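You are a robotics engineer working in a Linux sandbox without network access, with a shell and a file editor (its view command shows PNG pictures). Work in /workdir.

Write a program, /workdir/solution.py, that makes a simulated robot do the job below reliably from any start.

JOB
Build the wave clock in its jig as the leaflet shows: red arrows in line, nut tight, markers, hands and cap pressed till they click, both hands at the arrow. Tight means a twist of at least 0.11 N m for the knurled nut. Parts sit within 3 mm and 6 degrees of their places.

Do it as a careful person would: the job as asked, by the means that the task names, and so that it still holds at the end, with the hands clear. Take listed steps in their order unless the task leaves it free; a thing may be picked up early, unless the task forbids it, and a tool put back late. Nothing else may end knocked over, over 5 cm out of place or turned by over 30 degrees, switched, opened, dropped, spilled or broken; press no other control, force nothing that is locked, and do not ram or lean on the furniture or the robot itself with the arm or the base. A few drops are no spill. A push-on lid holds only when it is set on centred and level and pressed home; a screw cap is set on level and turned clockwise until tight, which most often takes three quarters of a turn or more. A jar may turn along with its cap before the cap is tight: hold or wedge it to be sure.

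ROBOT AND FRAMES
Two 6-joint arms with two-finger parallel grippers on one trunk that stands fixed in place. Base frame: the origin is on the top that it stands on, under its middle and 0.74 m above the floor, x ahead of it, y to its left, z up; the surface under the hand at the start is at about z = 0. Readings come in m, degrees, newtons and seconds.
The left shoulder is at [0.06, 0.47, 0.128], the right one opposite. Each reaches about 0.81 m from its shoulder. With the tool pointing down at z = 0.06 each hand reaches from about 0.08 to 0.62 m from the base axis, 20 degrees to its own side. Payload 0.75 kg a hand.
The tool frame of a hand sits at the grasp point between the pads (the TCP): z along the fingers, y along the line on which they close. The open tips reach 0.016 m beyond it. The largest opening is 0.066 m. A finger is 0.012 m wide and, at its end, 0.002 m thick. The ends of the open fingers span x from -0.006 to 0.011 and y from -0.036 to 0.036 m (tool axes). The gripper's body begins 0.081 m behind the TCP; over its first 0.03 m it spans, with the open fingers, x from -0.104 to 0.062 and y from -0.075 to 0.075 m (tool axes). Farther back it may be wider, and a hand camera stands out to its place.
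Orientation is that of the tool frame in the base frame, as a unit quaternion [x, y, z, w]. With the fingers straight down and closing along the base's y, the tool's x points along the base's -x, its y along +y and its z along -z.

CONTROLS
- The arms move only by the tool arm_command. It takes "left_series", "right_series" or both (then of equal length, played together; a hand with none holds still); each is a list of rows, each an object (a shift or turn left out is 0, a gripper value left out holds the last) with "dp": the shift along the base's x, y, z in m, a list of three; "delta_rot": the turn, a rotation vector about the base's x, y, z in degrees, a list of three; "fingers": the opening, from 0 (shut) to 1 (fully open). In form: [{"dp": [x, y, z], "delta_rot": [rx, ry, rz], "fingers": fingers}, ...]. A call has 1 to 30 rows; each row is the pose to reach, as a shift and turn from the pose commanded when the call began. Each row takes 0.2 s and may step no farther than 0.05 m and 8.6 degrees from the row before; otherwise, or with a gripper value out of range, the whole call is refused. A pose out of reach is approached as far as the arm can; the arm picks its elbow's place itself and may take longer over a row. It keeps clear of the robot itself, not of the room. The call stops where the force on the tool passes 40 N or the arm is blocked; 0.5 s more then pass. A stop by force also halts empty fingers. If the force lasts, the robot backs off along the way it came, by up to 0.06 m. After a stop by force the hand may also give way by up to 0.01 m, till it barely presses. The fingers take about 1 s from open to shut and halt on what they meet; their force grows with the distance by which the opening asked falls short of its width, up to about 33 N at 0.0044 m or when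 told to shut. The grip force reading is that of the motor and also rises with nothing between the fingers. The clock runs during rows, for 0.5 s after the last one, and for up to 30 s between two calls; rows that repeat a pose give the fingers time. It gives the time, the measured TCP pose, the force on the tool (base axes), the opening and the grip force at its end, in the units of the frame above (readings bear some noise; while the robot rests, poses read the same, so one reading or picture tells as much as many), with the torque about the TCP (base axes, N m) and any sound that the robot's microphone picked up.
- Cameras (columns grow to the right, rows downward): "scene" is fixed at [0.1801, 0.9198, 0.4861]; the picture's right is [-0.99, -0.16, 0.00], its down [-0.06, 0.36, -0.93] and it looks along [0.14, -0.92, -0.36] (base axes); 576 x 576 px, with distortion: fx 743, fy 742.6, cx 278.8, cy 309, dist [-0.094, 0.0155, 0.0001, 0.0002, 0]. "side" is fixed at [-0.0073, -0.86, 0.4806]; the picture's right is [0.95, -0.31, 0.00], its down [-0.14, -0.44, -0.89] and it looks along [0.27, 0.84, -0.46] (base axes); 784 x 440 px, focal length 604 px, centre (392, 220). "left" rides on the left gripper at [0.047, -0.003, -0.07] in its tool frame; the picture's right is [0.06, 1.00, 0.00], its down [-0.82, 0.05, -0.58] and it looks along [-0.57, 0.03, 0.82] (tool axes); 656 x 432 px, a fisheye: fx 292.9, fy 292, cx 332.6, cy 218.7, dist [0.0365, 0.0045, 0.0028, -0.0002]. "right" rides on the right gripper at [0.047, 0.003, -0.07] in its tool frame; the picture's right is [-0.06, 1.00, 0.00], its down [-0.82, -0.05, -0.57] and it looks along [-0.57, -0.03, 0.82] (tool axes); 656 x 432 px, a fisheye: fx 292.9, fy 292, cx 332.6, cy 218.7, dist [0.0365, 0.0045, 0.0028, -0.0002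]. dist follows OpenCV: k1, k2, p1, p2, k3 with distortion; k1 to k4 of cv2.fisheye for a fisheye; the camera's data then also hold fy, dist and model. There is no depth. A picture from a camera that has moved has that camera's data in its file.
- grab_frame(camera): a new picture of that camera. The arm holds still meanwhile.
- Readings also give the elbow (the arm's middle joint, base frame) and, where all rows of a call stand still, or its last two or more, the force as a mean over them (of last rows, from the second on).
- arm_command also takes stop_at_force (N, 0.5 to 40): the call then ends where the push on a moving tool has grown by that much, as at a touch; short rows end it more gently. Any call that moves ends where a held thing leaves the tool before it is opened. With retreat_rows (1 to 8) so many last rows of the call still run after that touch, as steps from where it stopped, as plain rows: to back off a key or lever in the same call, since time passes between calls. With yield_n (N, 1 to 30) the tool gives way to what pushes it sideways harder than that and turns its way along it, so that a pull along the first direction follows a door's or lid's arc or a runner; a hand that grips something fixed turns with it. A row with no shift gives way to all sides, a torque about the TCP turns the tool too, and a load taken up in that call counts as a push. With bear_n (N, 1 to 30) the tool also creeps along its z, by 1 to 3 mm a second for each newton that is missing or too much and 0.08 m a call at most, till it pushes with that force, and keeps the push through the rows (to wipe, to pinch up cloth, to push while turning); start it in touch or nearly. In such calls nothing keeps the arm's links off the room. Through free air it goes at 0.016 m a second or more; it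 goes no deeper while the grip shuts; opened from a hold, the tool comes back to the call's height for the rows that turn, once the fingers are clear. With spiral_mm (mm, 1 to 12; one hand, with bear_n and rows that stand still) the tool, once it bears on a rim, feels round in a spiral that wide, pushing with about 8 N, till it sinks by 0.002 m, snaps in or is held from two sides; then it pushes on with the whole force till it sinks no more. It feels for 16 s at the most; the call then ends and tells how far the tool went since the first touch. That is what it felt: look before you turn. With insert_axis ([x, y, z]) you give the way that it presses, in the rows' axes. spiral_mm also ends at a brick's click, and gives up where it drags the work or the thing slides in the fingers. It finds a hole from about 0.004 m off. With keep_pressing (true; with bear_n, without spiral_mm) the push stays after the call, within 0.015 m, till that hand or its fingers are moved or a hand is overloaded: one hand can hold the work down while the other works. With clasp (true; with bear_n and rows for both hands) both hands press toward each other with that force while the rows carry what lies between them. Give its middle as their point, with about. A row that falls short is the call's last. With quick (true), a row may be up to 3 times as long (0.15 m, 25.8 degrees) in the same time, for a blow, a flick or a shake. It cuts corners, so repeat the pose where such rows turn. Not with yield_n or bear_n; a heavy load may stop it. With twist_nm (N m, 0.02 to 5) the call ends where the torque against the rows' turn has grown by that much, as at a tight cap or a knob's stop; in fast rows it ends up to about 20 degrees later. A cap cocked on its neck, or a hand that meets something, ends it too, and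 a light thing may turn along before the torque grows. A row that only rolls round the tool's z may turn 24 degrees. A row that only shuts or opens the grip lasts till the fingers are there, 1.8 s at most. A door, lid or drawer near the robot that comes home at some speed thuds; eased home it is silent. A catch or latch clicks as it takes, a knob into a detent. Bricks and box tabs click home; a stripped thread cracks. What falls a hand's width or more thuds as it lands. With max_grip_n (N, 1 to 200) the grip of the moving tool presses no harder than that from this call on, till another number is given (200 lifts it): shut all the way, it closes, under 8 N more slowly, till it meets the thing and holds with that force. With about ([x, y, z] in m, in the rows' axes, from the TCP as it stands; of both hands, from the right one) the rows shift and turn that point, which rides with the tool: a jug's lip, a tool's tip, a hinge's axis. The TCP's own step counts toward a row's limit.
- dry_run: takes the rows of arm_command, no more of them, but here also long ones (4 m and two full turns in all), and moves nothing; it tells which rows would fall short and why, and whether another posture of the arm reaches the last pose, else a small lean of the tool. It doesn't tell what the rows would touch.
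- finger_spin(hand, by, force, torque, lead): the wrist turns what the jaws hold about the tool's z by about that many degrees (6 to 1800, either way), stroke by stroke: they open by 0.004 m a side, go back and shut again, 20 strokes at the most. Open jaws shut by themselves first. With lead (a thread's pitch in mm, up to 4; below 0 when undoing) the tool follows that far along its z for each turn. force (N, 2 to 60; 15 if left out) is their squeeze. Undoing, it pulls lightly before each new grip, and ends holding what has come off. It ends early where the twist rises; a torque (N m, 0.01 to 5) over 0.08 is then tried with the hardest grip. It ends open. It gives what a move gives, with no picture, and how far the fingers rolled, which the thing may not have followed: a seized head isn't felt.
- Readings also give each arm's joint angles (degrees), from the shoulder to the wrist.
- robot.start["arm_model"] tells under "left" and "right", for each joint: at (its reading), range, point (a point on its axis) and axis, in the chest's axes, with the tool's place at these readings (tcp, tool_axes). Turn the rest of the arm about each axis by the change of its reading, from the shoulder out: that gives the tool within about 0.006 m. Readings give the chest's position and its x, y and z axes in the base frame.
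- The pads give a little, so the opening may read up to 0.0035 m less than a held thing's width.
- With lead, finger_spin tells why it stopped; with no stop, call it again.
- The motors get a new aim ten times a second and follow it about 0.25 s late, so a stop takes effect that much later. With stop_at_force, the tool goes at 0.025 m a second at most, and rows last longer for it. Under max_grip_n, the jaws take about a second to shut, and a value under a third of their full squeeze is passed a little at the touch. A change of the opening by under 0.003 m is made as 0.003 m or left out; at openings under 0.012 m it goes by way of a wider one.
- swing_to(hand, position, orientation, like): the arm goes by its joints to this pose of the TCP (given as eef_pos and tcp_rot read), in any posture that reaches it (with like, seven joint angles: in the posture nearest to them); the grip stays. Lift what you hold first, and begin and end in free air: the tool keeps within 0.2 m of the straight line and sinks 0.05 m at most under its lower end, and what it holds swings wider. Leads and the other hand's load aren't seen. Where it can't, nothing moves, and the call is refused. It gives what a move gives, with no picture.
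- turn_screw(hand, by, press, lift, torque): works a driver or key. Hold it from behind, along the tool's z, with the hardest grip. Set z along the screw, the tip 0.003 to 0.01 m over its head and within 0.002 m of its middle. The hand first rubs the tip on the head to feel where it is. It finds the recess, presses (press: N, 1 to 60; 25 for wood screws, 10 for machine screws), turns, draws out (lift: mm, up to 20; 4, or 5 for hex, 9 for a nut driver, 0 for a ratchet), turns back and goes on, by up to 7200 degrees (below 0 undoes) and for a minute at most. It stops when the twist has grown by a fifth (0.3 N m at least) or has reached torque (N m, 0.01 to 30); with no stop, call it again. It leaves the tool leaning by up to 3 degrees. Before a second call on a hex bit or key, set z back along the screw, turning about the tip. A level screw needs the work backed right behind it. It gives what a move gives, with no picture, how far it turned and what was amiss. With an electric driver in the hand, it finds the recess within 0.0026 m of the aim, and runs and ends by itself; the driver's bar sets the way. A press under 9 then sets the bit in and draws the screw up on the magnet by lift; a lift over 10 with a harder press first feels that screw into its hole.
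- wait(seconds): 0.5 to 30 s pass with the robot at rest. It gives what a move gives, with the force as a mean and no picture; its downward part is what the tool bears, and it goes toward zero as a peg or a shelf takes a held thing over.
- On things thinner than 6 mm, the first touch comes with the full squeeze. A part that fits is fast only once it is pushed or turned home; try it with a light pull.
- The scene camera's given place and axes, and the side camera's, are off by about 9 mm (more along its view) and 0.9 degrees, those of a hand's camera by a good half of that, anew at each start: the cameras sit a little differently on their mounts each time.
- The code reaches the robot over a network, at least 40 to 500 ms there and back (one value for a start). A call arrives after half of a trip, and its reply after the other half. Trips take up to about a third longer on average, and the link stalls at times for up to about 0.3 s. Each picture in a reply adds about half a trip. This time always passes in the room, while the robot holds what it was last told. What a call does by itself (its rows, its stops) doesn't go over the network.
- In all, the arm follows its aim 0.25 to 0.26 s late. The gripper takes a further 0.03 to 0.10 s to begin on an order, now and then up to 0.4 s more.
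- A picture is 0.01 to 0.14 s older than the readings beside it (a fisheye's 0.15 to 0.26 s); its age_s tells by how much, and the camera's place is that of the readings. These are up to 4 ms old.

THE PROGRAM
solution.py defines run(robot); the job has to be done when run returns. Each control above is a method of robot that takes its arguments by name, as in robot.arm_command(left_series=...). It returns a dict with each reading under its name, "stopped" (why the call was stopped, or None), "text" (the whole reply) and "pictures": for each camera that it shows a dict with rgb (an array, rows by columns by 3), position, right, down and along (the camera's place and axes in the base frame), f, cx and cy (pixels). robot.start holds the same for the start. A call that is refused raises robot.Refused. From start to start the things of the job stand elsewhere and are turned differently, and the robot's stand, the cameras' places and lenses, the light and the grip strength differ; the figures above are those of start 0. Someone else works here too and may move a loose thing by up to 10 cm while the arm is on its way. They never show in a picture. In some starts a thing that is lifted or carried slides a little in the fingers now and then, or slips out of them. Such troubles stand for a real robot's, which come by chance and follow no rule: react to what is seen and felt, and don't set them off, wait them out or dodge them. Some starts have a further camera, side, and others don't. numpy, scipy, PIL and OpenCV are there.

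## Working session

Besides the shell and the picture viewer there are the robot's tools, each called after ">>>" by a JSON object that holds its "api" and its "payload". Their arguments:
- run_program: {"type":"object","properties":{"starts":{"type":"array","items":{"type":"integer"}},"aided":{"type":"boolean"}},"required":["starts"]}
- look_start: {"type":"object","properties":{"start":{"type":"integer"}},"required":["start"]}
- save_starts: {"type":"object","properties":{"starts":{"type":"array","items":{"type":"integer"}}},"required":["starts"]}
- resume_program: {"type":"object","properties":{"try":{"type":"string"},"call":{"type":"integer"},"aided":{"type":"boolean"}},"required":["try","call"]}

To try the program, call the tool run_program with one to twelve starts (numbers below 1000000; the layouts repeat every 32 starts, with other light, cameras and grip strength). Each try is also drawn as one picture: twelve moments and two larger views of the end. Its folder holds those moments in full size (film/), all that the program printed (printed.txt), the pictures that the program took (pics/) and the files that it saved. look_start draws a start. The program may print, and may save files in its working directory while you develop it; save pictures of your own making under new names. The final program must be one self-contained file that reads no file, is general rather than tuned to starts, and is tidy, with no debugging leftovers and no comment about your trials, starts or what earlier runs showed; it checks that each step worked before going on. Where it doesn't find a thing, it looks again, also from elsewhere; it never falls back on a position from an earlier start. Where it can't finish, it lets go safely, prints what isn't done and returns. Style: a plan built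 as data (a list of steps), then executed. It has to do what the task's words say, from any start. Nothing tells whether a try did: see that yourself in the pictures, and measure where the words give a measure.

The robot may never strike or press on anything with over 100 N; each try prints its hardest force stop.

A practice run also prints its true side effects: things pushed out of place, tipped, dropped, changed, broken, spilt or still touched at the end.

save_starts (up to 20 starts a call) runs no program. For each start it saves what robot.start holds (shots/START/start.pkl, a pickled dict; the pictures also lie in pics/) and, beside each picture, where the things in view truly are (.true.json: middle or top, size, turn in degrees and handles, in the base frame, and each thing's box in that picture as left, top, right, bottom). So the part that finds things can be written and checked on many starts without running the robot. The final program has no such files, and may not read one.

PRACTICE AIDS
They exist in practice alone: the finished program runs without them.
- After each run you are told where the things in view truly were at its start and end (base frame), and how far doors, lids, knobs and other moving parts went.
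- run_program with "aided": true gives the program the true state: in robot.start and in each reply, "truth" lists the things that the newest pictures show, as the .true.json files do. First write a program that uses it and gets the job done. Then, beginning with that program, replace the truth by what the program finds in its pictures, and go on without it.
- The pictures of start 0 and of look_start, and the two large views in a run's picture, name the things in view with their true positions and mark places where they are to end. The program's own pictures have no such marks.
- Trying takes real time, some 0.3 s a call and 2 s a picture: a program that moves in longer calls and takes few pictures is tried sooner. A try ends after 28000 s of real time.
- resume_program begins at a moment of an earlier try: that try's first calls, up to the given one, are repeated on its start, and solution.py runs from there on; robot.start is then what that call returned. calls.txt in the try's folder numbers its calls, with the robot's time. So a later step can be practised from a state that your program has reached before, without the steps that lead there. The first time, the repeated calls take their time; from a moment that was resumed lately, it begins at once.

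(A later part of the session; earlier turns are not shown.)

View /workdir/tmp/m0.png

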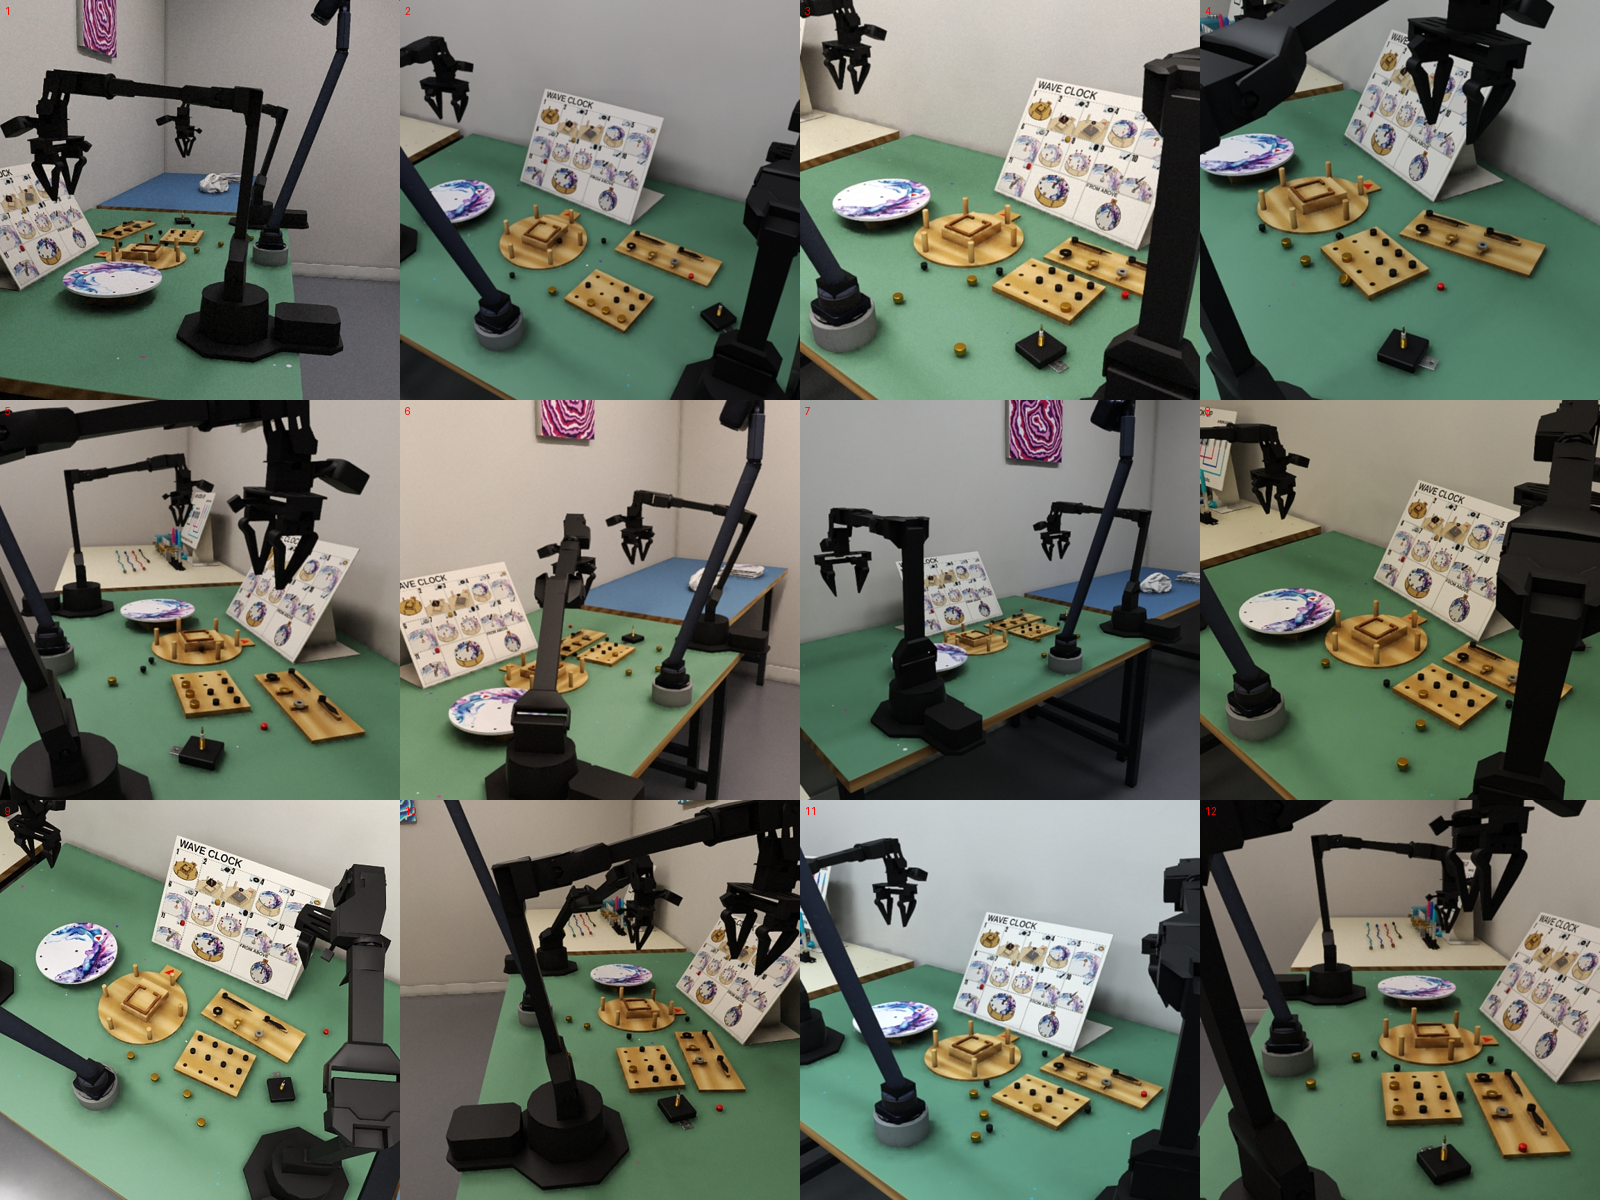

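```bash
cd /workdir; cat > solution.py <<'EOF'
import numpy as np, time, os, pickle
from scipy.spatial.transform import Rotation as Rot

DOWN = np.array([[-1.,0,0],[0,1,0],[0,0,-1]])
def Rz(a): return Rot.from_euler('z',a,degrees=True).as_matrix()
def Ry(a): return Rot.from_euler('y',a,degrees=True).as_matrix()

class Arm:
    def __init__(s, robot, side):
        s.r=robot; s.side=side; s.last=robot.start
        s.p=np.array(robot.start[side+'_eef_pos']); s.R=Rot.from_quat(robot.start[side+'_tcp_rot']).as_matrix()
    def move(s,p,R,fingers=None,step=0.03,**kw):
        p=np.array(p,float); dp=p-s.p; rv=Rot.from_matrix(R@s.R.T).as_rotvec(degrees=True)
        n=int(max(1,np.ceil(np.linalg.norm(dp)/step),np.ceil(np.linalg.norm(rv)/7)))
        rows=[dict(dp=list(dp*(i+1)/n),delta_rot=list(rv*(i+1)/n)) for i in range(n)]
        if fingers is not None:
            for r in rows: r['fingers']=fingers
        t=time.time()
        out=s.r.arm_command(**{s.side+'_series':rows},**kw)
        s.p=p; s.R=R; s.last=out
        Rm=Rot.from_quat(out[s.side+'_tcp_rot']).as_matrix()
        print('move',p,'err',np.round((np.array(out[s.side+'_eef_pos'])-p)*1000,1),np.round(Rot.from_matrix(Rm@R.T).as_rotvec(degrees=True),1),out['stopped'],list(out.get('pictures',{})),round(time.time()-t,2))
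        return out

def run(robot):
    print(os.getcwd(), os.listdir('.'), dir(robot), os.cpu_count())
    print(robot.start.keys())
    A=Arm(robot,'right')
    o=A.move([0.35,-0.15,0.30],DOWN)
    print(o['text']); print(o.keys())
    t=time.time(); o=robot.grab_frame(camera='right'); print(time.time()-t, o['text'], o.keys())
    A.move([0.40,0.0,0.27],DOWN@np.eye(3),fingers=1.0)
    robot.grab_frame(camera='right')
    for y in (-0.04,0.06,0.14):
        A.move([0.42,y,0.22],Ry(-15)@DOWN)
        robot.grab_frame(camera='right')
    A.move([0.35,0.0,0.25],DOWN)
    robot.grab_frame(camera='right')
    A.move([0.30,0.0,0.15],DOWN)
    robot.grab_frame(camera='right')
    A.move([0.40,-0.2,0.12],DOWN)
    robot.grab_frame(camera='right')
    A.move([0.28,-0.2,0.10],DOWN)
    robot.grab_frame(camera='right')
    A.move([0.25,-0.38,0.12],DOWN)
    robot.grab_frame(camera='right')
    try:
        o=robot.dry_run(right_series=[dict(dp=[0.1,0.5,0])]); print(o)
    except Exception as e: print(e)
EOF
```

```text
(no output)
```

>>> {"api": "run_program", "payload": {"starts": [0], "aided": true}}

```text
start 0: the program ran to its end; ended at 19 s after 21 calls; force stops 0; side effects: none; picture: runs/003_start0/film.png
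truly, at the start (base frame, m): clock movement middle [0.198, -0.398, 0.027], turned 38.0 degrees; poured clock dial middle [0.264, 0.278, 0.043], turned -101.0 degrees; rubber washer middle [0.438, -0.107, 0.018], turned -97.0 degrees; brass washer middle [0.431, -0.167, 0.017], turned -97.0 degrees; knurled nut middle [0.424, -0.226, 0.019], turned -97.0 degrees; large hour marker middle [0.123, -0.128, 0.008], turned -44.0 degrees; large hour marker middle [0.114, -0.076, 0.008], turned -20.0 degrees; large hour marker middle [0.252, -0.21, 0.014], turned -90.0 degrees; large hour marker middle [0.252, -0.25, 0.014], turned -90.0 degrees; small hour marker middle [0.275, 0.03, 0.014], turned -112.0 degrees; small hour marker middle [0.245, -0.054, 0.008], turned 134.0 degrees; small hour marker middle [0.292, -0.21, 0.014], turned -90.0 degrees; small hour marker middle [0.292, -0.25, 0.014], turned -90.0 degrees; small hour marker middle [0.339, 0.0, 0.014], turned 25.0 degrees; small hour marker middle [0.332, -0.17, 0.014], turned -90.0 degrees; small hour marker middle [0.332, -0.21, 0.014], turned -90.0 degrees
truly, at the end (base frame, m): clock movement middle [0.198, -0.398, 0.027], turned 38.0 degrees; poured clock dial middle [0.264, 0.278, 0.043], turned -101.0 degrees; rubber washer middle [0.438, -0.107, 0.018], turned -97.0 degrees; brass washer middle [0.431, -0.167, 0.017], turned -97.0 degrees; knurled nut middle [0.424, -0.226, 0.019], turned -97.0 degrees; large hour marker middle [0.123, -0.128, 0.008], turned -44.0 degrees; large hour marker middle [0.114, -0.076, 0.008], turned -20.0 degrees; large hour marker middle [0.252, -0.21, 0.014], turned -90.0 degrees; large hour marker middle [0.252, -0.25, 0.014], turned -90.0 degrees; small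 hour marker middle [0.275, 0.03, 0.014], turned -112.0 degrees; small hour marker middle [0.245, -0.054, 0.008], turned 134.0 degrees; small hour marker middle [0.292, -0.21, 0.014], turned -90.0 degrees; small hour marker middle [0.292, -0.25, 0.014], turned -90.0 degrees; small hour marker middle [0.339, 0.0, 0.014], turned 25.0 degrees; small hour marker middle [0.332, -0.17, 0.014], turned -90.0 degrees; small hour marker middle [0.332, -0.21, 0.014], turned -90.0 degrees
  0.1] None [] 0.85
{'stopped': None, 'text': 'every row is in reach', 'every row is in reach': '', 'truth': [{'name': 'clock movement', 'centre': [0.198, -0.398, 0.027], 'size': [0.056, 0.078, 0.054], 'yaw': 38.0, 'tilt': 0, 'foot_top_z': [0.0, 0.055]}, {'name': 'poured clock dial', 'centre': [0.264, 0.278, 0.043], 'size': [0.22, 0.22, 0.006], 'yaw': -101.0, 'tilt': 0, 'foot_top_z': [0.04, 0.046]}, {'name': 'rubber washer', 'centre': [0.438, -0.107, 0.018], 'size': [0.024, 0.024, 0.003], 'yaw': -97.0, 'tilt': 0, 'foot_top_z': [0.016, 0.019]}, {'name': 'brass washer', 'centre': [0.431, -0.167, 0.017], 'size': [0.02, 0.02, 0.002], 'yaw': -97.0, 'tilt': 0, 'foot_top_z': [0.016, 0.018]}, {'name': 'knurled nut', 'centre': [0.424, -0.226, 0.019], 'size': [0.019, 0.019, 0.006], 'yaw': -97.0, 'tilt': 0, 'foot_top_z': [0.016, 0.022]}, {'name': 'large hour marker', 'centre': [0.123, -0.128, 0.008], 'size': [0.018, 0.018, 0.015], 'yaw': -44.0, 'tilt': 0, 'foot_top_z': [0.0, 0.015]}, {'name': 'large hour marker', 'centre': [0.114, -0.076, 0.008], 'size': [0.018, 0.018, 0.015], 'yaw': -20.0, 'tilt': 0, 'foot_top_z': [0.0, 0.015]}, {'name': 'large hour marker', 'centre': [0.252, -0.21, 0.014], 'size': [0.018, 0.018, 0.015], 'yaw': -90.0, 'tilt': 0, 'foot_top_z': [0.007, 0.022]}, {'name': 'large hour marker', 'centre':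 [0.252, -0.25, 0.014], 'size': [0.018, 0.018, 0.015], 'yaw': -90.0, 'tilt': 0, 'foot_top_z': [0.007, 0.022]}, {'name': 'small hour marker', 'centre': [0.275, 0.03, 0.014], 'size': [0.013, 0.013, 0.015], 'yaw': -112.0, 'tilt': 0, 'foot_top_z': [0.006, 0.021]}, {'name': 'small hour marker', 'centre': [0.245, -0.054, 0.008], 'size': [0.013, 0.013, 0.015], 'yaw': 134.0, 'tilt': 0, 'foot_top_z': [0.0, 0.015]}, {'name': 'small hour marker', 'centre': [0.292, -0.21, 0.014], 'size': [0.013, 0.013, 0.015], 'yaw': -90.0, 'tilt': 0, 'foot_top_z': [0.007, 0.022]}, {'name': 'small hour marker', 'centre': [0.292, -0.25, 0.014], 'size': [0.013, 0.013, 0.015], 'yaw': -90.0, 'tilt': 0, 'foot_top_z': [0.007, 0.022]}, {'name': 'small hour marker', 'centre': [0.339, 0.0, 0.014], 'size': [0.013, 0.013, 0.015], 'yaw': 25.0, 'tilt': 0, 'foot_top_z': [0.006, 0.021]}, {'name': 'small hour marker', 'centre': [0.332, -0.17, 0.014], 'size': [0.013, 0.013, 0.015], 'yaw': -90.0, 'tilt': 0, 'foot_top_z': [0.007, 0.022]}, {'name': 'small hour marker', 'centre': [0.332, -0.21, 0.014], 'size': [0.013, 0.013, 0.015], 'yaw': -90.0, 'tilt': 0, 'foot_top_z': [0.007, 0.022]}], 'pictures': {}}
```

```bash
cd /workdir; ls runs/003_start0 runs/003_start0/*/; head -c 3500 runs/003_start0/printed.txt; cat runs/003_start0/calls.txt | head -30
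```

```text
runs/003_start0:
calls.txt
film
film.png
pics
printed.txt
solution.py

runs/003_start0/film/:
00_0s.png
01_0s.png
02_6s.png
03_6s.png
04_6s.png
05_12s.png
06_12s.png
07_18s.png
08_18s.png
09_18s.png
10_19s.png
11_19s.png

runs/003_start0/pics/:
000_left.json
000_left.png
000_right.json
000_right.png
000_scene.json
000_scene.png
000_side.json
000_side.png
002_right.json
002_right.png
004_right.json
004_right.png
007_right.json
007_right.png
009_right.json
009_right.png
011_right.json
011_right.png
013_right.json
013_right.png
016_right.json
016_right.png
018_right.json
018_right.png
020_right.json
020_right.png
023_right.json
023_right.png
/workdir/runs/003_start0 ['.link', 'solution.py', 'printed.txt', 'pics'] ['Refused', '__class__', '__delattr__', '__dict__', '__dir__', '__doc__', '__eq__', '__firstlineno__', '__format__', '__ge__', '__getattr__', '__getattribute__', '__getstate__', '__gt__', '__hash__', '__init__', '__init_subclass__', '__le__', '__lt__', '__module__', '__ne__', '__new__', '__reduce__', '__reduce_ex__', '__repr__', '__setattr__', '__sizeof__', '__static_attributes__', '__str__', '__subclasshook__', '__weakref__', '_answer', '_n', 'start'] 2
dict_keys(['stopped', 'text', 'clock', 'left_eef_pos', 'left_tcp_rot', 'left_contact_force', 'left_ft_torque', 'left_grip_width', 'left_grip_force', 'left_joint angles', 'left_elbow', 'right_eef_pos', 'right_tcp_rot', 'right_contact_force', 'right_ft_torque', 'right_grip_width', 'right_grip_force', 'right_joint angles', 'right_elbow', 'chest position', 'chest axes', 'truth', 'pictures', 'arm_model'])
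move [ 0.35 -0.15  0.3 ] err [-0.2  0.4 -2.7] [-0.3 -0.1  0.1] None [] 1.23
clock: 2.6
left_eef_pos: [0.3975, 0.4692, 0.3008]
left_tcp_rot: [0.0, 1.0, 0.001, -0.006]
left_contact_force: [-0.1, -0.4, 0.5]
left_ft_torque: [-0.03, 0.07, -0.03]
left_grip_width: 0.066
left_grip_force: 0.0
left_joint angles: [0.2, -2.2, 0.0, 78.6, -0.1, 104.3, 0.1]
left_elbow: [0.108, 0.4699, 0.43]
right_eef_pos: [0.3498, -0.1496, 0.2973]
right_tcp_rot: [-0.001, 1.0, -0.003, 0.001]
right_contact_force: [-6.9, -8.6, -8.2]
right_ft_torque: [0.14, -0.09, 0.04]
right_grip_width: 0.066
right_grip_force: 0.1
right_joint angles: [48.0, 18.4, 0.0, 51.5, -0.3, 110.4, 47.7]
right_elbow: [0.1611, -0.3581, 0.3941]
right joints allow a turn about the tool's z of: [120.0, -220.0]
chest position: [0.0001, 0.0001, 0.1279]
chest axes: [[1.0, 0.0, 0.0], [0.0, 1.0, 0.0], [0.0, 0.0, 1.0]]
dict_keys(['stopped', 'text', 'clock', 'left_eef_pos', 'left_tcp_rot', 'left_contact_force', 'left_ft_torque', 'left_grip_width', 'left_grip_force', 'left_joint angles', 'left_elbow', 'right_eef_pos', 'right_tcp_rot', 'right_contact_force', 'right_ft_torque', 'right_grip_width', 'right_grip_force', 'right_joint angles', 'right_elbow', "right joints allow a turn about the tool's z of", 'chest position', 'chest axes', 'truth', 'pictures'])
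0.7535107135772705 taken dict_keys(['stopped', 'text', 'taken', 'truth', 'pictures'])
move [0.4  0.   0.27] err [-30.6 -91.5  14.6] [-0.3 -0.2  0.2] None [] 0.58
move [ 0.42 -0.04  0.22] err [-31.3 -89.1   8. ] [-1.2  0.9  0.3] None [] 0.59
move [0.42 0.06 0.22] err [-33.6 -91.2  12.2] [-0.7 -0.2  0.3] None [] 0.6
move [0.42 0.14 0.22] err [ -31.4 -162.3   13.5] [-0.4 -0.4 -0.2] None [] 0.47
move [0.35 0.   0.25] err [ -28.4 -159.2   11.6] [-0.7 -0.2  0. ] None [] 0.85
move [0.3  0.   0.15] err [ -29.4 -162.6   13.2] [-1.1  0.1  0.1] None [] 0.64
move [ 0.4  -0.2   0.12] err [ -33.6 -163.3   17.7] [ 0.  -0.3  0. ] None [] 0.96
move [ 0.28 -0.2   0.1 ] err [ -31.2 -164.1   19.3] [0. 0. 0.] None [] 0.68
move [ 0.25 -0.38  0.12] err [ -34.5 -161.4   17.8] [ 0.5 -0.2  0.1] None [] 0.85
{'stopped': None, 'text': 'every row is in reach', 'every row is in reach': '', 'truth': [{'name': 'clock movement', 'centre': [0.198, -0.398, 0.027], 'size': [0.056, 0.078, 0.054], 'yaw': 38.0, 'tilt': 0, 'foot_top_z': [0.0, 0.055]}, {'name': 'poured clock dial', 'centre': [0.264, 0.278, 0.043], 'size': [0.22, 0.22, 0.006], 'yaw': -101.0, 'tilt': 0, 'foot_top_z': [0.04, 0.046]}, {'name': 'rubber washer', 'centre': [0.438, -0.107, 0.018], 'size': [0.024, 0.024, 0.001 2.6 s arm_command
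2 2.7 s grab_frame
3 4.1 s arm_command
4 4.2 s grab_frame
5 5.6 s arm_command
6 5.7 s grab_frame
7 7.2 s arm_command
8 7.3 s grab_frame
9 8.3 s arm_command
10 8.4 s grab_frame
11 10.4 s arm_command
12 10.6 s grab_frame
13 12.1 s arm_command
14 12.2 s grab_frame
15 14.4 s arm_command
16 14.6 s grab_frame
17 16.2 s arm_command
18 16.4 s grab_frame
19 18.4 s arm_command
20 18.6 s grab_frame
21 18.7 s dry_run
```

```bash
cd /workdir; cat > mont.py <<'EOF'
import sys
from PIL import Image, ImageDraw
def mont(files,out,cols=2,scale=1.0,crop=None):
    ims=[]
    for f in files:
        im=Image.open(f).convert('RGB')
        if crop: im=im.crop(crop)
        if scale!=1: im=im.resize((int(im.width*scale),int(im.height*scale)),Image.LANCZOS)
        ImageDraw.Draw(im).text((3,3),f.split('/')[-1][:-4],fill=(255,0,255)); ims.append(im)
    w=max(i.width for i in ims); h=max(i.height for i in ims)
    W=Image.new('RGB',(w*min(cols,len(ims)),h*((len(ims)+cols-1)//cols)))
    for k,im in enumerate(ims): W.paste(im,((k%cols)*w,(k//cols)*h))
    W.save(out)
if __name__=='__main__':
    import argparse
    a=argparse.ArgumentParser(); a.add_argument('files',nargs='+'); a.add_argument('-o',default='/workdir/tmp/m.png'); a.add_argument('-c',type=int,default=2); a.add_argument('-s',type=float,default=1); a.add_argument('-x',default=None)
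    a=a.parse_args(); mont(a.files,a.o,a.c,a.s,tuple(map(int,a.x.split(','))) if a.x else None)
EOF
cd runs/003_start0/pics; python3 /workdir/mont.py 004_right.png 009_right.png 011_right.png 013_right.png 016_right.png 018_right.png
```

```text
(no output)
```

View /workdir/tmp/m.png

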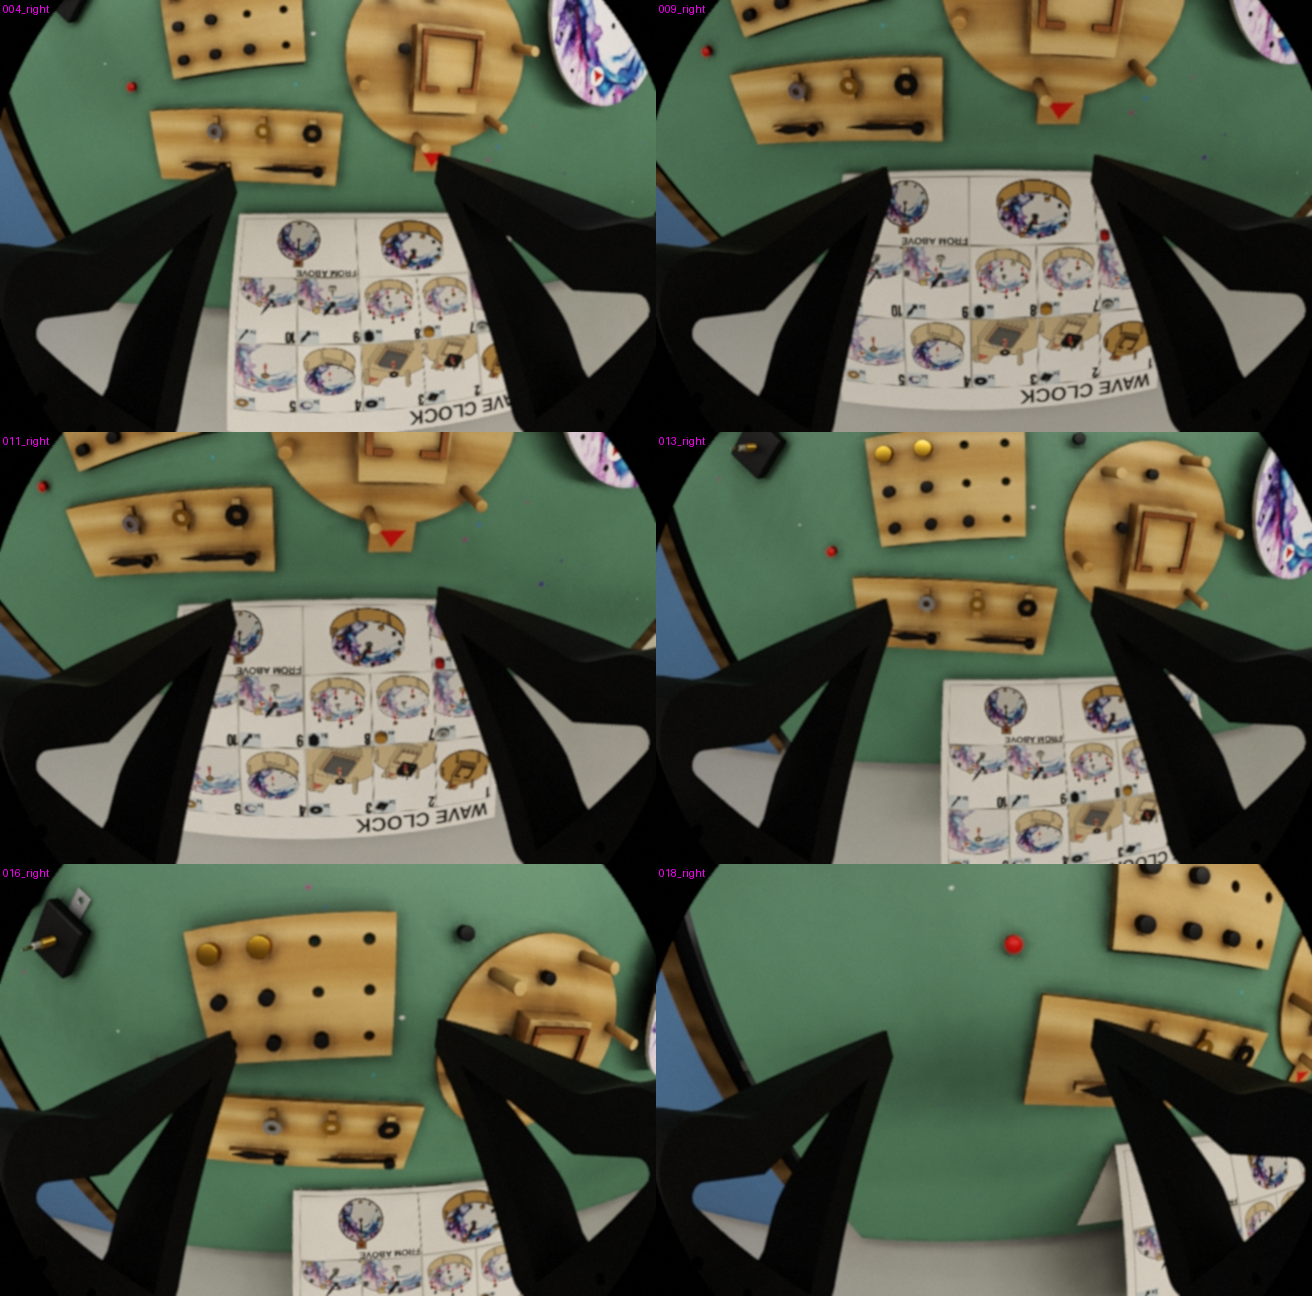

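```bash
mkdir -p /workdir/dev; cd /workdir/dev; cat > base.py <<'EOF'
import numpy as np, cv2, json, pickle
from scipy.spatial.transform import Rotation as Rot
np.set_printoptions(precision=4,suppress=True,linewidth=170)
def rot(v): return Rot.from_rotvec(np.asarray(v,float),degrees=True).as_matrix()
def rvec(R): return Rot.from_matrix(R).as_rotvec(degrees=True)
def Rx(a): return rot([a,0,0])
def Ry(a): return rot([0,a,0])
def Rz(a): return rot([0,0,a])
DOWN=np.diag([-1.,1,-1])
def tool(yaw,tilt=0,roll=0): return Rz(yaw)@Ry(-tilt)@DOWN@Rz(roll)
SH={'left':np.array([0.06,0.47,0.128]),'right':np.array([0.06,-0.47,0.128])}
def fk(side,q):
    s=1 if side=='right' else -1
    q=list(q)
    if len(q)==7: q=q[:2]+q[3:]
    R=Rz(s*q[0])@Ry(q[1]); p=SH[side]+R@[0.06,0,0.3]
    R=R@Ry(q[2]); p=p+R@[0,0,0.3]
    R=R@Rz(s*q[3])@Ry(q[4])@Rz(s*q[5]); p=p+R@[0,0,0.2]
    return p,R
def project(pic,P):
    P=np.asarray(P,float).reshape(-1,3)
    Rc=np.array([pic['right'],pic['down'],pic['along']]); X=(P-pic['position'])@Rc.T
    f=pic['f']; fy=pic.get('fy',f); d=pic.get('dist')
    if pic.get('model')=='fisheye':
        r=np.hypot(X[:,0],X[:,1])+1e-12; t=np.arctan2(r,X[:,2]); td=t*(1+d[0]*t**2+d[1]*t**4+d[2]*t**6+d[3]*t**8)
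        x=X[:,0]/r*td; y=X[:,1]/r*td
    else:
        x=X[:,0]/X[:,2]; y=X[:,1]/X[:,2]
        if d is not None:
            r2=x*x+y*y; k=1+d[0]*r2+d[1]*r2*r2; x,y=x*k,y*k
    return np.c_[f*x+pic['cx'],fy*y+pic['cy']]
def rays(pic,uv):
    uv=np.asarray(uv,float).reshape(-1,2)
    f=pic['f']; fy=pic.get('fy',f); d=pic.get('dist')
    x=(uv[:,0]-pic['cx'])/f; y=(uv[:,1]-pic['cy'])/fy
    if pic.get('model')=='fisheye':
        td=np.hypot(x,y)+1e-12; t=td.copy()
        for _ in range(8): t=td/(1+d[0]*t**2+d[1]*t**4+d[2]*t**6+d[3]*t**8)
        X=np.c_[x/td*np.sin(t),y/td*np.sin(t),np.cos(t)]
    else:
        if d is not None:
            x0,y0=x,y
            for _ in range(8):
                r2=x*x+y*y; k=1+d[0]*r2+d[1]*r2*r2; x,y=x0/k,y0/k
        X=np.c_[x,y,np.ones_like(x)]; X/=np.linalg.norm(X,axis=1)[:,None]
    return X@np.array([pic['right'],pic['down'],pic['along']])
def onplane(pic,uv,z=0):
    r=rays(pic,uv); p=np.array(pic['position']); return p+r*((z-p[2])/r[:,2])[:,None]
def loadpic(f):
    d=json.load(open(f[:-4]+'.json')); d={k:(np.array(v) if isinstance(v,list) else v) for k,v in d.items()}
    d['rgb']=cv2.imread(f)[:,:,::-1].copy(); return d
def ortho(pic,x0,x1,y0,y1,res,z=0):
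    xs=np.arange(x1,x0,-res); ys=np.arange(y1,y0,-res); X,Y=np.meshgrid(xs,ys,indexing='ij')
    uv=project(pic,np.c_[X.ravel(),Y.ravel(),np.full(X.size,z)]).astype(np.float32).reshape(*X.shape,2)
    return cv2.remap(pic['rgb'],uv[...,0],uv[...,1],cv2.INTER_CUBIC)
def start(i): return pickle.load(open(f'/workdir/shots/{i}/start.pkl','rb'))
EOF
python3 -c "
from base import *
s=start(0)
for side in SH:
    p,R=fk(side,s[side+'_joint angles']); print(p,s[side+'_eef_pos'],rvec(R@Rot.from_quat(s[side+'_tcp_rot']).as_matrix().T))
print(fk('right',[48.0, 18.4, 0.0, 51.5, -0.3, 110.4, 47.7]))
sd=s['pictures']['side']
print(onplane(sd,[(615,265),(499,167),(716,250)],0.002))
P=onplane(sd,[(615,265)],0.002)[0]
for z in (0.15,0.18,0.2,0.22,0.25): print(z,onplane(sd,[(737,90)],z))
# jig survey
for i in range(32):
    s=start(i); out=[]
    for c in ('side','scene'):
        pic=s['pictures'][c]
        o=ortho(pic,-0.1,0.7,-0.4,0.4,0.002,0.006).astype(float)
        w=((o[...,0]>o[...,1]*1.08)&(o[...,1]>o[...,2]*1.25)).astype(np.float32)
        k=np.zeros((131,131),np.float32); cv2.circle(k,(65,65),58,-1.0,-1); cv2.circle(k,(65,65),52,1.0,-1)
        r=cv2.filter2D(w,-1,k); a,b=np.unravel_index(r.argmax(),r.shape); out.append((round(0.7-a*.002,3),round(0.4-b*.002,3),round(r.max()/8500,2)))
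    x,y,_=out[0]
    print(i,*[tuple(map(float,o)) for o in out],'dR %.3f dL %.3f'%(np.hypot(x-.06,y+.47),np.hypot(x-.06,y-.47)))
"
```

```text
[0.3976 0.4692 0.3006] [0.3972, 0.4692, 0.3008] [-0.0162  0.0123 -0.0758]
[ 0.3571 -0.4243  0.3063] [0.3569, -0.4243, 0.3062] [0.0122 0.0886 0.0749]
(array([ 0.35  , -0.1494,  0.2968]), array([[-1.    , -0.0034,  0.0001],
       [-0.0034,  1.    , -0.0072],
       [-0.0001, -0.0072, -1.    ]]))
[[ 0.5522 -0.2249  0.002 ]
 [ 0.5633  0.1777  0.002 ]
 [ 0.731  -0.2359  0.002 ]]
0.15 [[1.0356 0.0773 0.15  ]]
0.18 [[ 0.9409 -0.0078  0.18  ]]
0.2 [[ 0.8779 -0.0645  0.2   ]]
0.22 [[ 0.8148 -0.1212  0.22  ]]
0.25 [[ 0.7201 -0.2062  0.25  ]]
0 (0.328, 0.022, 0.8600000143051147) (0.346, 0.022, 0.8199999928474426) dR 0.560 dL 0.522
1 (0.354, 0.04, 0.8500000238418579) (0.392, 0.01, 0.800000011920929) dR 0.589 dL 0.521
2 (0.292, 0.106, 0.8399999737739563) (0.296, 0.084, 0.8600000143051147) dR 0.621 dL 0.432
3 (0.346, 0.038, 0.8500000238418579) (0.35, 0.06, 0.8399999737739563) dR 0.583 dL 0.518
4 (0.352, 0.044, 0.8500000238418579) (0.344, 0.06, 0.8500000238418579) dR 0.591 dL 0.516
5 (0.336, 0.056, 0.8500000238418579) (0.328, 0.006, 0.8600000143051147) dR 0.594 dL 0.498
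6 (0.384, -0.19, 0.6399999856948853) (0.35, -0.224, 0.7400000095367432) dR 0.428 dL 0.735
7 (0.344, 0.048, 0.8500000238418579) (0.444, -0.084, 0.8199999928474426) dR 0.591 dL 0.509
8 (0.348, 0.034, 0.8399999737739563) (0.3, 0.048, 0.8700000047683716) dR 0.580 dL 0.523
9 (0.246, 0.052, 0.8399999737739563) (0.254, 0.066, 0.8500000238418579) dR 0.554 dL 0.458
10 (0.292, 0.002, 0.8600000143051147) (0.286, -0.038, 0.8600000143051147) dR 0.526 dL 0.522
11 (0.29, 0.106, 0.8500000238418579) (0.282, 0.07, 0.8700000047683716) dR 0.620 dL 0.431
12 (0.3, 0.108, 0.8500000238418579) (0.312, 0.098, 0.8399999737739563) dR 0.626 dL 0.434
13 (0.302, 0.106, 0.8500000238418579) (0.284, 0.114, 0.8500000238418579) dR 0.625 dL 0.437
14 (0.34, 0.056, 0.8500000238418579) (0.342, 0.068, 0.8399999737739563) dR 0.596 dL 0.500
15 (0.286, 0.102, 0.8500000238418579) (0.286, 0.098, 0.8500000238418579) dR 0.615 dL 0.432
16 (0.282, 0.092, 0.8500000238418579) (0.3, 0.038, 0.8700000047683716) dR 0.604 dL 0.438
17 (0.346, 0.058, 0.8500000238418579) (0.346, 0.054, 0.8399999737739563) dR 0.600 dL 0.502
18 (0.288, 0.098, 0.8500000238418579) (0.334, 0.13, 0.8399999737739563) dR 0.612 dL 0.436
19 (0.29, 0.1, 0.8500000238418579) (0.3, 0.048, 0.8199999928474426) dR 0.615 dL 0.436
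20 (0.342, 0.064, 0.8500000238418579) (0.34, 0.018, 0.8600000143051147) dR 0.604 dL 0.494
21 (0.328, 0.044, 0.8500000238418579) (0.364, 0.018, 0.75) dR 0.580 dL 0.503
22 (0.33, 0.106, 0.8500000238418579) (0.336, 0.07, 0.8500000238418579) dR 0.636 dL 0.453
23 (0.332, 0.048, 0.8500000238418579) (0.342, 0.034, 0.8500000238418579) dR 0.585 dL 0.502
24 (0.246, 0.05, 0.8700000047683716) (0.244, 0.038, 0.8500000238418579) dR 0.552 dL 0.459
25 (0.338, 0.044, 0.8600000143051147) (0.34, 0.028, 0.6800000071525574) dR 0.584 dL 0.509
26 (0.336, 0.056, 0.8500000238418579) (0.358, 0.046, 0.8399999737739563) dR 0.594 dL 0.498
27 (0.336, -0.002, 0.8500000238418579) (0.32, 0.03, 0.8500000238418579) dR 0.543 dL 0.547
28 (0.228, 0.056, 0.8600000143051147) (0.25, 0.03, 0.8600000143051147) dR 0.552 dL 0.447
29 (0.344, 0.048, 0.8600000143051147) (0.358, 0.04, 0.8399999737739563) dR 0.591 dL 0.509
30 (0.25, 0.006, 0.8500000238418579) (0.226, 0.014, 0.800000011920929) dR 0.513 dL 0.501
31 (0.34, 0.042, 0.8500000238418579) (0.342, 0.0, 0.8999999761581421) dR 0.584 dL 0.511
```

```bash
cd /workdir/dev; cat >> base.py <<'EOF'
def ik(side,p,R):
    s=1 if side=='right' else -1
    w=np.asarray(p)-0.2*R[:,2]-SH[side]
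    a=np.arctan2(w[1],w[0]); r=np.hypot(w[0],w[1]); d=np.hypot(r,w[2]); L1=np.hypot(.06,.3); L2=.3
    if d>L1+L2-1e-4: return None
    e=np.arccos((d*d-L1*L1-L2*L2)/(2*L1*L2))
    u=np.arctan2(r,w[2])-np.arctan2(L2*np.sin(e),L1+L2*np.cos(e))
    q2=u-np.arctan2(.06,.3); q3=e+np.arctan2(.06,.3)
    M=(Rz(np.degrees(a))@Ry(np.degrees(q2+q3))).T@R
    b=np.arccos(np.clip(M[2,2],-1,1)); c=np.arctan2(M[1,2],M[0,2]); g=np.arctan2(M[2,1],-M[2,0])
    return np.degrees([s*a,q2,q3,s*c,b,s*g])
class Arm:
    def __init__(s, robot, side):
        s.r=robot; s.side=side; s.take(robot.start); s.cp=s.p.copy(); s.cR=s.R.copy()
    def take(s,o):
        s.last=o; s.p=np.array(o[s.side+'_eef_pos']); s.R=Rot.from_quat(o[s.side+'_tcp_rot']).as_matrix(); s.q=np.array(o[s.side+'_joint angles']); s.F=np.array(o[s.side+'_contact_force']); s.w=o[s.side+'_grip_width']
    def rows(s,rows,**kw):
        o=s.r.arm_command(**{s.side+'_series':rows},**kw); s.take(o); return o
    def shift(s,dp,rv=(0,0,0),fingers=None,step=0.04,hold=0,**kw):
        dp=np.array(dp,float); rv=np.array(rv,float)
        n=int(max(1,np.ceil(np.linalg.norm(dp)/step),np.ceil(np.linalg.norm(rv)/8)))
        rows=[dict(dp=list(dp*min(i+1,n)/n),delta_rot=list(rv*min(i+1,n)/n)) for i in range(n+hold)]
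        if fingers is not None:
            for r in rows: r['fingers']=fingers
        s.cp=s.cp+dp; s.cR=rot(rv)@s.cR
        return s.rows(rows,**kw)
    def go(s,p,R,**kw):
        o=s.shift(np.array(p)-s.p,rvec(R@s.R.T),**kw)
        extra=[k for k in o if not any(k.startswith(x) for x in ('left_','right_','chest','clock','stopped','text','truth','pictures','left joints','right joints'))]
        print(s.side,'go',np.array(p),'err',np.round((s.p-p)*1000,1),np.round(rvec(s.R@R.T),1),'F',s.F,o['stopped'],[(k,o[k]) for k in extra])
        return o
    def pic(s,cam=None):
        cam=cam or s.side
        return s.r.grab_frame(camera=cam)['pictures'][cam]
EOF
cd /workdir; cat > solution.py <<'EOF'
import sys; sys.path.insert(0,'/workdir/dev')
from base import *
def run(robot):
    L=Arm(robot,'left'); R=Arm(robot,'right')
    n=np.array([-0.83,0,0.55])
    for A,ys in ((L,(0.14,0.07,0.0)),(R,(-0.16,-0.08))):
        A.go([0.45,np.sign(A.p[1])*0.25,0.28],tool(0,20))
        for k,y in enumerate(ys):
            for u in (0.75,0.48,0.2)[::(-1)**k]:
                T=np.array([0.555+0.165*u,y,0.25*u])
                yaw=np.degrees(np.arctan2(*(T-SH[A.side])[[1,0]]))
                for tilt in range(20,80,3):
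                    Rt=tool(yaw*0.6,tilt); ax=Rt@[-0.57,0,0.82]
                    p=T-ax*0.07
                    q=ik(A.side,p,Rt)
                    if q is not None and q[2]>32: break
                print(y,u,tilt,q)
                A.go(p,Rt); A.pic()
        A.go([0.42,np.sign(SH[A.side][1])*0.25,0.28],tool(0,30))
        A.go([0.35,np.sign(SH[A.side][1])*0.45,0.25],tool(0,0))
    # step responses
    for A,p,Rt in ((L,[0.33,0.05,0.12],tool(-57,0)),):
        A.go(p,Rt)
        for ax in range(3):
            for d in (1,1,1,1,1,1,1,1,-1,-1,-1,-1,-1,-1,-1,-1):
                dp=np.zeros(3); dp[ax]=d*0.001; A.shift(dp)
                print(ax,d,np.round((A.p-p)*1000,1),np.round(rvec(A.R@Rt.T),2),A.F,A.q)
EOF
```

```text
(no output)
```

>>> {"api": "run_program", "payload": {"starts": [0]}}

```text
start 0: the program ran to its end; ended at 74 s after 85 calls; force stops 0; side effects: none; picture: runs/004_start0/film.png
truly, at the start (base frame, m): clock movement middle [0.198, -0.398, 0.027], turned 38.0 degrees; poured clock dial middle [0.264, 0.278, 0.043], turned -101.0 degrees; rubber washer middle [0.438, -0.107, 0.018], turned -97.0 degrees; brass washer middle [0.431, -0.167, 0.017], turned -97.0 degrees; knurled nut middle [0.424, -0.226, 0.019], turned -97.0 degrees; large hour marker middle [0.123, -0.128, 0.008], turned -44.0 degrees; large hour marker middle [0.114, -0.076, 0.008], turned -20.0 degrees; large hour marker middle [0.252, -0.21, 0.014], turned -90.0 degrees; large hour marker middle [0.252, -0.25, 0.014], turned -90.0 degrees; small hour marker middle [0.275, 0.03, 0.014], turned -112.0 degrees; small hour marker middle [0.245, -0.054, 0.008], turned 134.0 degrees; small hour marker middle [0.292, -0.21, 0.014],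 turned -90.0 degrees; small hour marker middle [0.292, -0.25, 0.014], turned -90.0 degrees; small hour marker middle [0.339, 0.0, 0.014], turned 25.0 degrees; small hour marker middle [0.332, -0.17, 0.014], turned -90.0 degrees; small hour marker middle [0.332, -0.21, 0.014], turned -90.0 degrees
truly, at the end (base frame, m): clock movement middle [0.198, -0.398, 0.027], turned 38.0 degrees; poured clock dial middle [0.264, 0.278, 0.043], turned -101.0 degrees; rubber washer middle [0.438, -0.107, 0.018], turned -97.0 degrees; brass washer middle [0.431, -0.167, 0.017], turned -97.0 degrees; knurled nut middle [0.424, -0.226, 0.019], turned -97.0 degrees; large hour marker middle [0.123, -0.128, 0.008], turned -44.0 degrees; large hour marker middle [0.114, -0.076, 0.008], turned -20.0 degrees; large hour marker middle [0.252, -0.21, 0.014], turned -90.0 degrees; large hour marker middle [0.252, -0.25, 0.014], turned -90.0 degrees; small hour marker middle [0.275, 0.03, 0.014], turned -112.0 degrees; small hour marker middle [0.245, -0.054, 0.008], turned 134.0 degrees; small hour marker middle [0.292, -0.21, 0.014], turned -90.0 degrees; small hour marker middle [0.292, -0.25, 0.014], turned -90.0 degrees; small hour marker middle [0.339, 0.0, 0.014], turned 25.0 degrees; small hour marker middle [0.332, -0.17, 0.014], turned -90.0 degrees; small hour marker middle [0.332, -0.21, 0.014], turned -90.0 degrees
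[1.31 0.72 0.03] [  6.4 -11.    0.3] [57.3 30.   0.  69.7  0.  81.9  0.3]
1 1 [ -4.    7.5 -12.2] [1.36 0.83 0.03] [ 6.1 -9.7  0.8] [57.2 29.8  0.  70.   0.  81.8  0.2]
1 1 [ -4.    7.5 -12.1] [1.21 0.78 0.03] [ 6.1 -9.2 -0.2] [57.2 29.8  0.  70.   0.  81.8  0.2]
1 -1 [ -3.9   7.6 -12. ] [1.21 0.78 0.03] [ 5.3 -9.  -0.2] [57.2 29.8  0.  70.1  0.  81.7  0.2]
1 -1 [ -3.9   7.7 -11.8] [1.21 0.78 0.03] [ 2.  -2.  -1.9] [57.2 29.7  0.  70.1  0.  81.7  0.2]
1 -1 [ -3.8   7.6 -11.7] [1.21 0.78 0.03] [ 2.  -1.7 -2.4] [57.2 29.7  0.  70.1  0.  81.7  0.2]
1 -1 [ -3.7   7.4 -10.9] [1.21 0.78 0.03] [-1.6  2.  -2.9] [57.2 29.7  0.  70.   0.  81.7  0.2]
1 -1 [-2.4  5.3 -7.9] [0.79 0.49 0.03] [-2.   3.1 -2.7] [57.2 29.7  0.  69.4  0.  81.9  0.2]
1 -1 [-1.9  4.5 -6. ] [0.58 0.34 0.03] [-1.3  2.9 -1.7] [57.2 29.7  0.  69.   0.  82.   0.2]
1 -1 [-1.8  3.6 -4.2] [0.37 0.19 0.03] [-4.   5.2 -2.6] [57.2 29.7  0.  68.7  0.  82.1  0.2]
1 -1 [-1.   2.9 -2.6] [0.21 0.15 0.03] [-4.2  7.6 -2.3] [57.2 29.7  0.  68.4  0.  82.3  0.2]
2 1 [-2.1  2.4 -2.2] [0.21 0.15 0.03] [-4.7  6.6 -2.5] [57.3 29.7  0.  68.3  0.  82.4  0.3]
2 1 [-2.3  2.6 -1.9] [0.37 0.19 0.03] [-3.4  5.8 -2.6] [57.3 29.7  0.  68.2  0.  82.6  0.3]
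2 1 [-2.   2.5 -1.5] [0.37 0.19 0.03] [-4.7  6.3 -1.9] [57.3 29.7  0.  68.1  0.  82.6  0.3]
2 1 [-2.1  2.6 -0.9] [0.37 0.19 0.03] [-4.   5.5 -2.2] [57.3 29.7  0.  68.   0.  82.8  0.3]
2 1 [-2.1  2.6  0.2] [0.42 0.29 0.03] [-4.1  4.9 -2.8] [57.3 29.7  0.  67.8  0.  83.   0.3]
2 1 [-2.2  2.7  0.4] [0.52 0.24 0.03] [-3.5  6.6 -2. ] [57.3 29.7  0.  67.8  0.  83.1  0.3]
2 1 [-2.3  2.9  1. ] [0.52 0.24 0.03] [-3.1  4.4 -2.5] [57.3 29.7  0.  67.6  0.  83.3  0.3]
2 1 [-2.4  2.9  1.4] [0.52 0.24 0.03] [-3.1  4.9 -4.2] [57.3 29.7  0.  67.5  0.  83.4  0.3]
2 -1 [-1.9  1.8  2.4] [0.37 0.19 0.03] [-3.8  6.4 -2.9] [57.3 29.7  0.  67.3  0.  83.4  0.3]
2 -1 [-1.9  1.7  2.5] [0.37 0.19 0.03] [-2.6  4.9 -1.3] [57.3 29.7  0.  67.3  0.  83.4  0.3]
2 -1 [-1.9  1.6  2.5] [0.37 0.19 0.03] [-1.4  3.4  0.1] [57.3 29.7  0.  67.3  0.  83.4  0.3]
2 -1 [-1.9  1.5  2.5] [0.37 0.19 0.03] [-0.5  1.6  2.1] [57.3 29.7  0.  67.3  0.  83.4  0.3]
2 -1 [-1.6  1.4  1.7] [0.21 0.15 0.03] [ 1.4 -3.4  1.9] [57.3 29.8  0.  67.4  0.  83.2  0.3]
2 -1 [-1.5  1.2  1.6] [0.16 0.05 0.03] [ 1.3 -2.6  1.8] [57.4 29.8  0.  67.4  0.  83.   0.3]
2 -1 [-1.8  1.7 -0.9] [0.21 0.15 0.03] [ 1.7 -2.4  1.6] [57.4 29.8  0.  67.8  0.  82.8  0.3]
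2 -1 [-1.8  1.8 -1.1] [0.21 0.15 0.03] [ 1.1 -2.3  1.4] [57.4 29.8  0.  67.9  0.  82.7  0.3]
```

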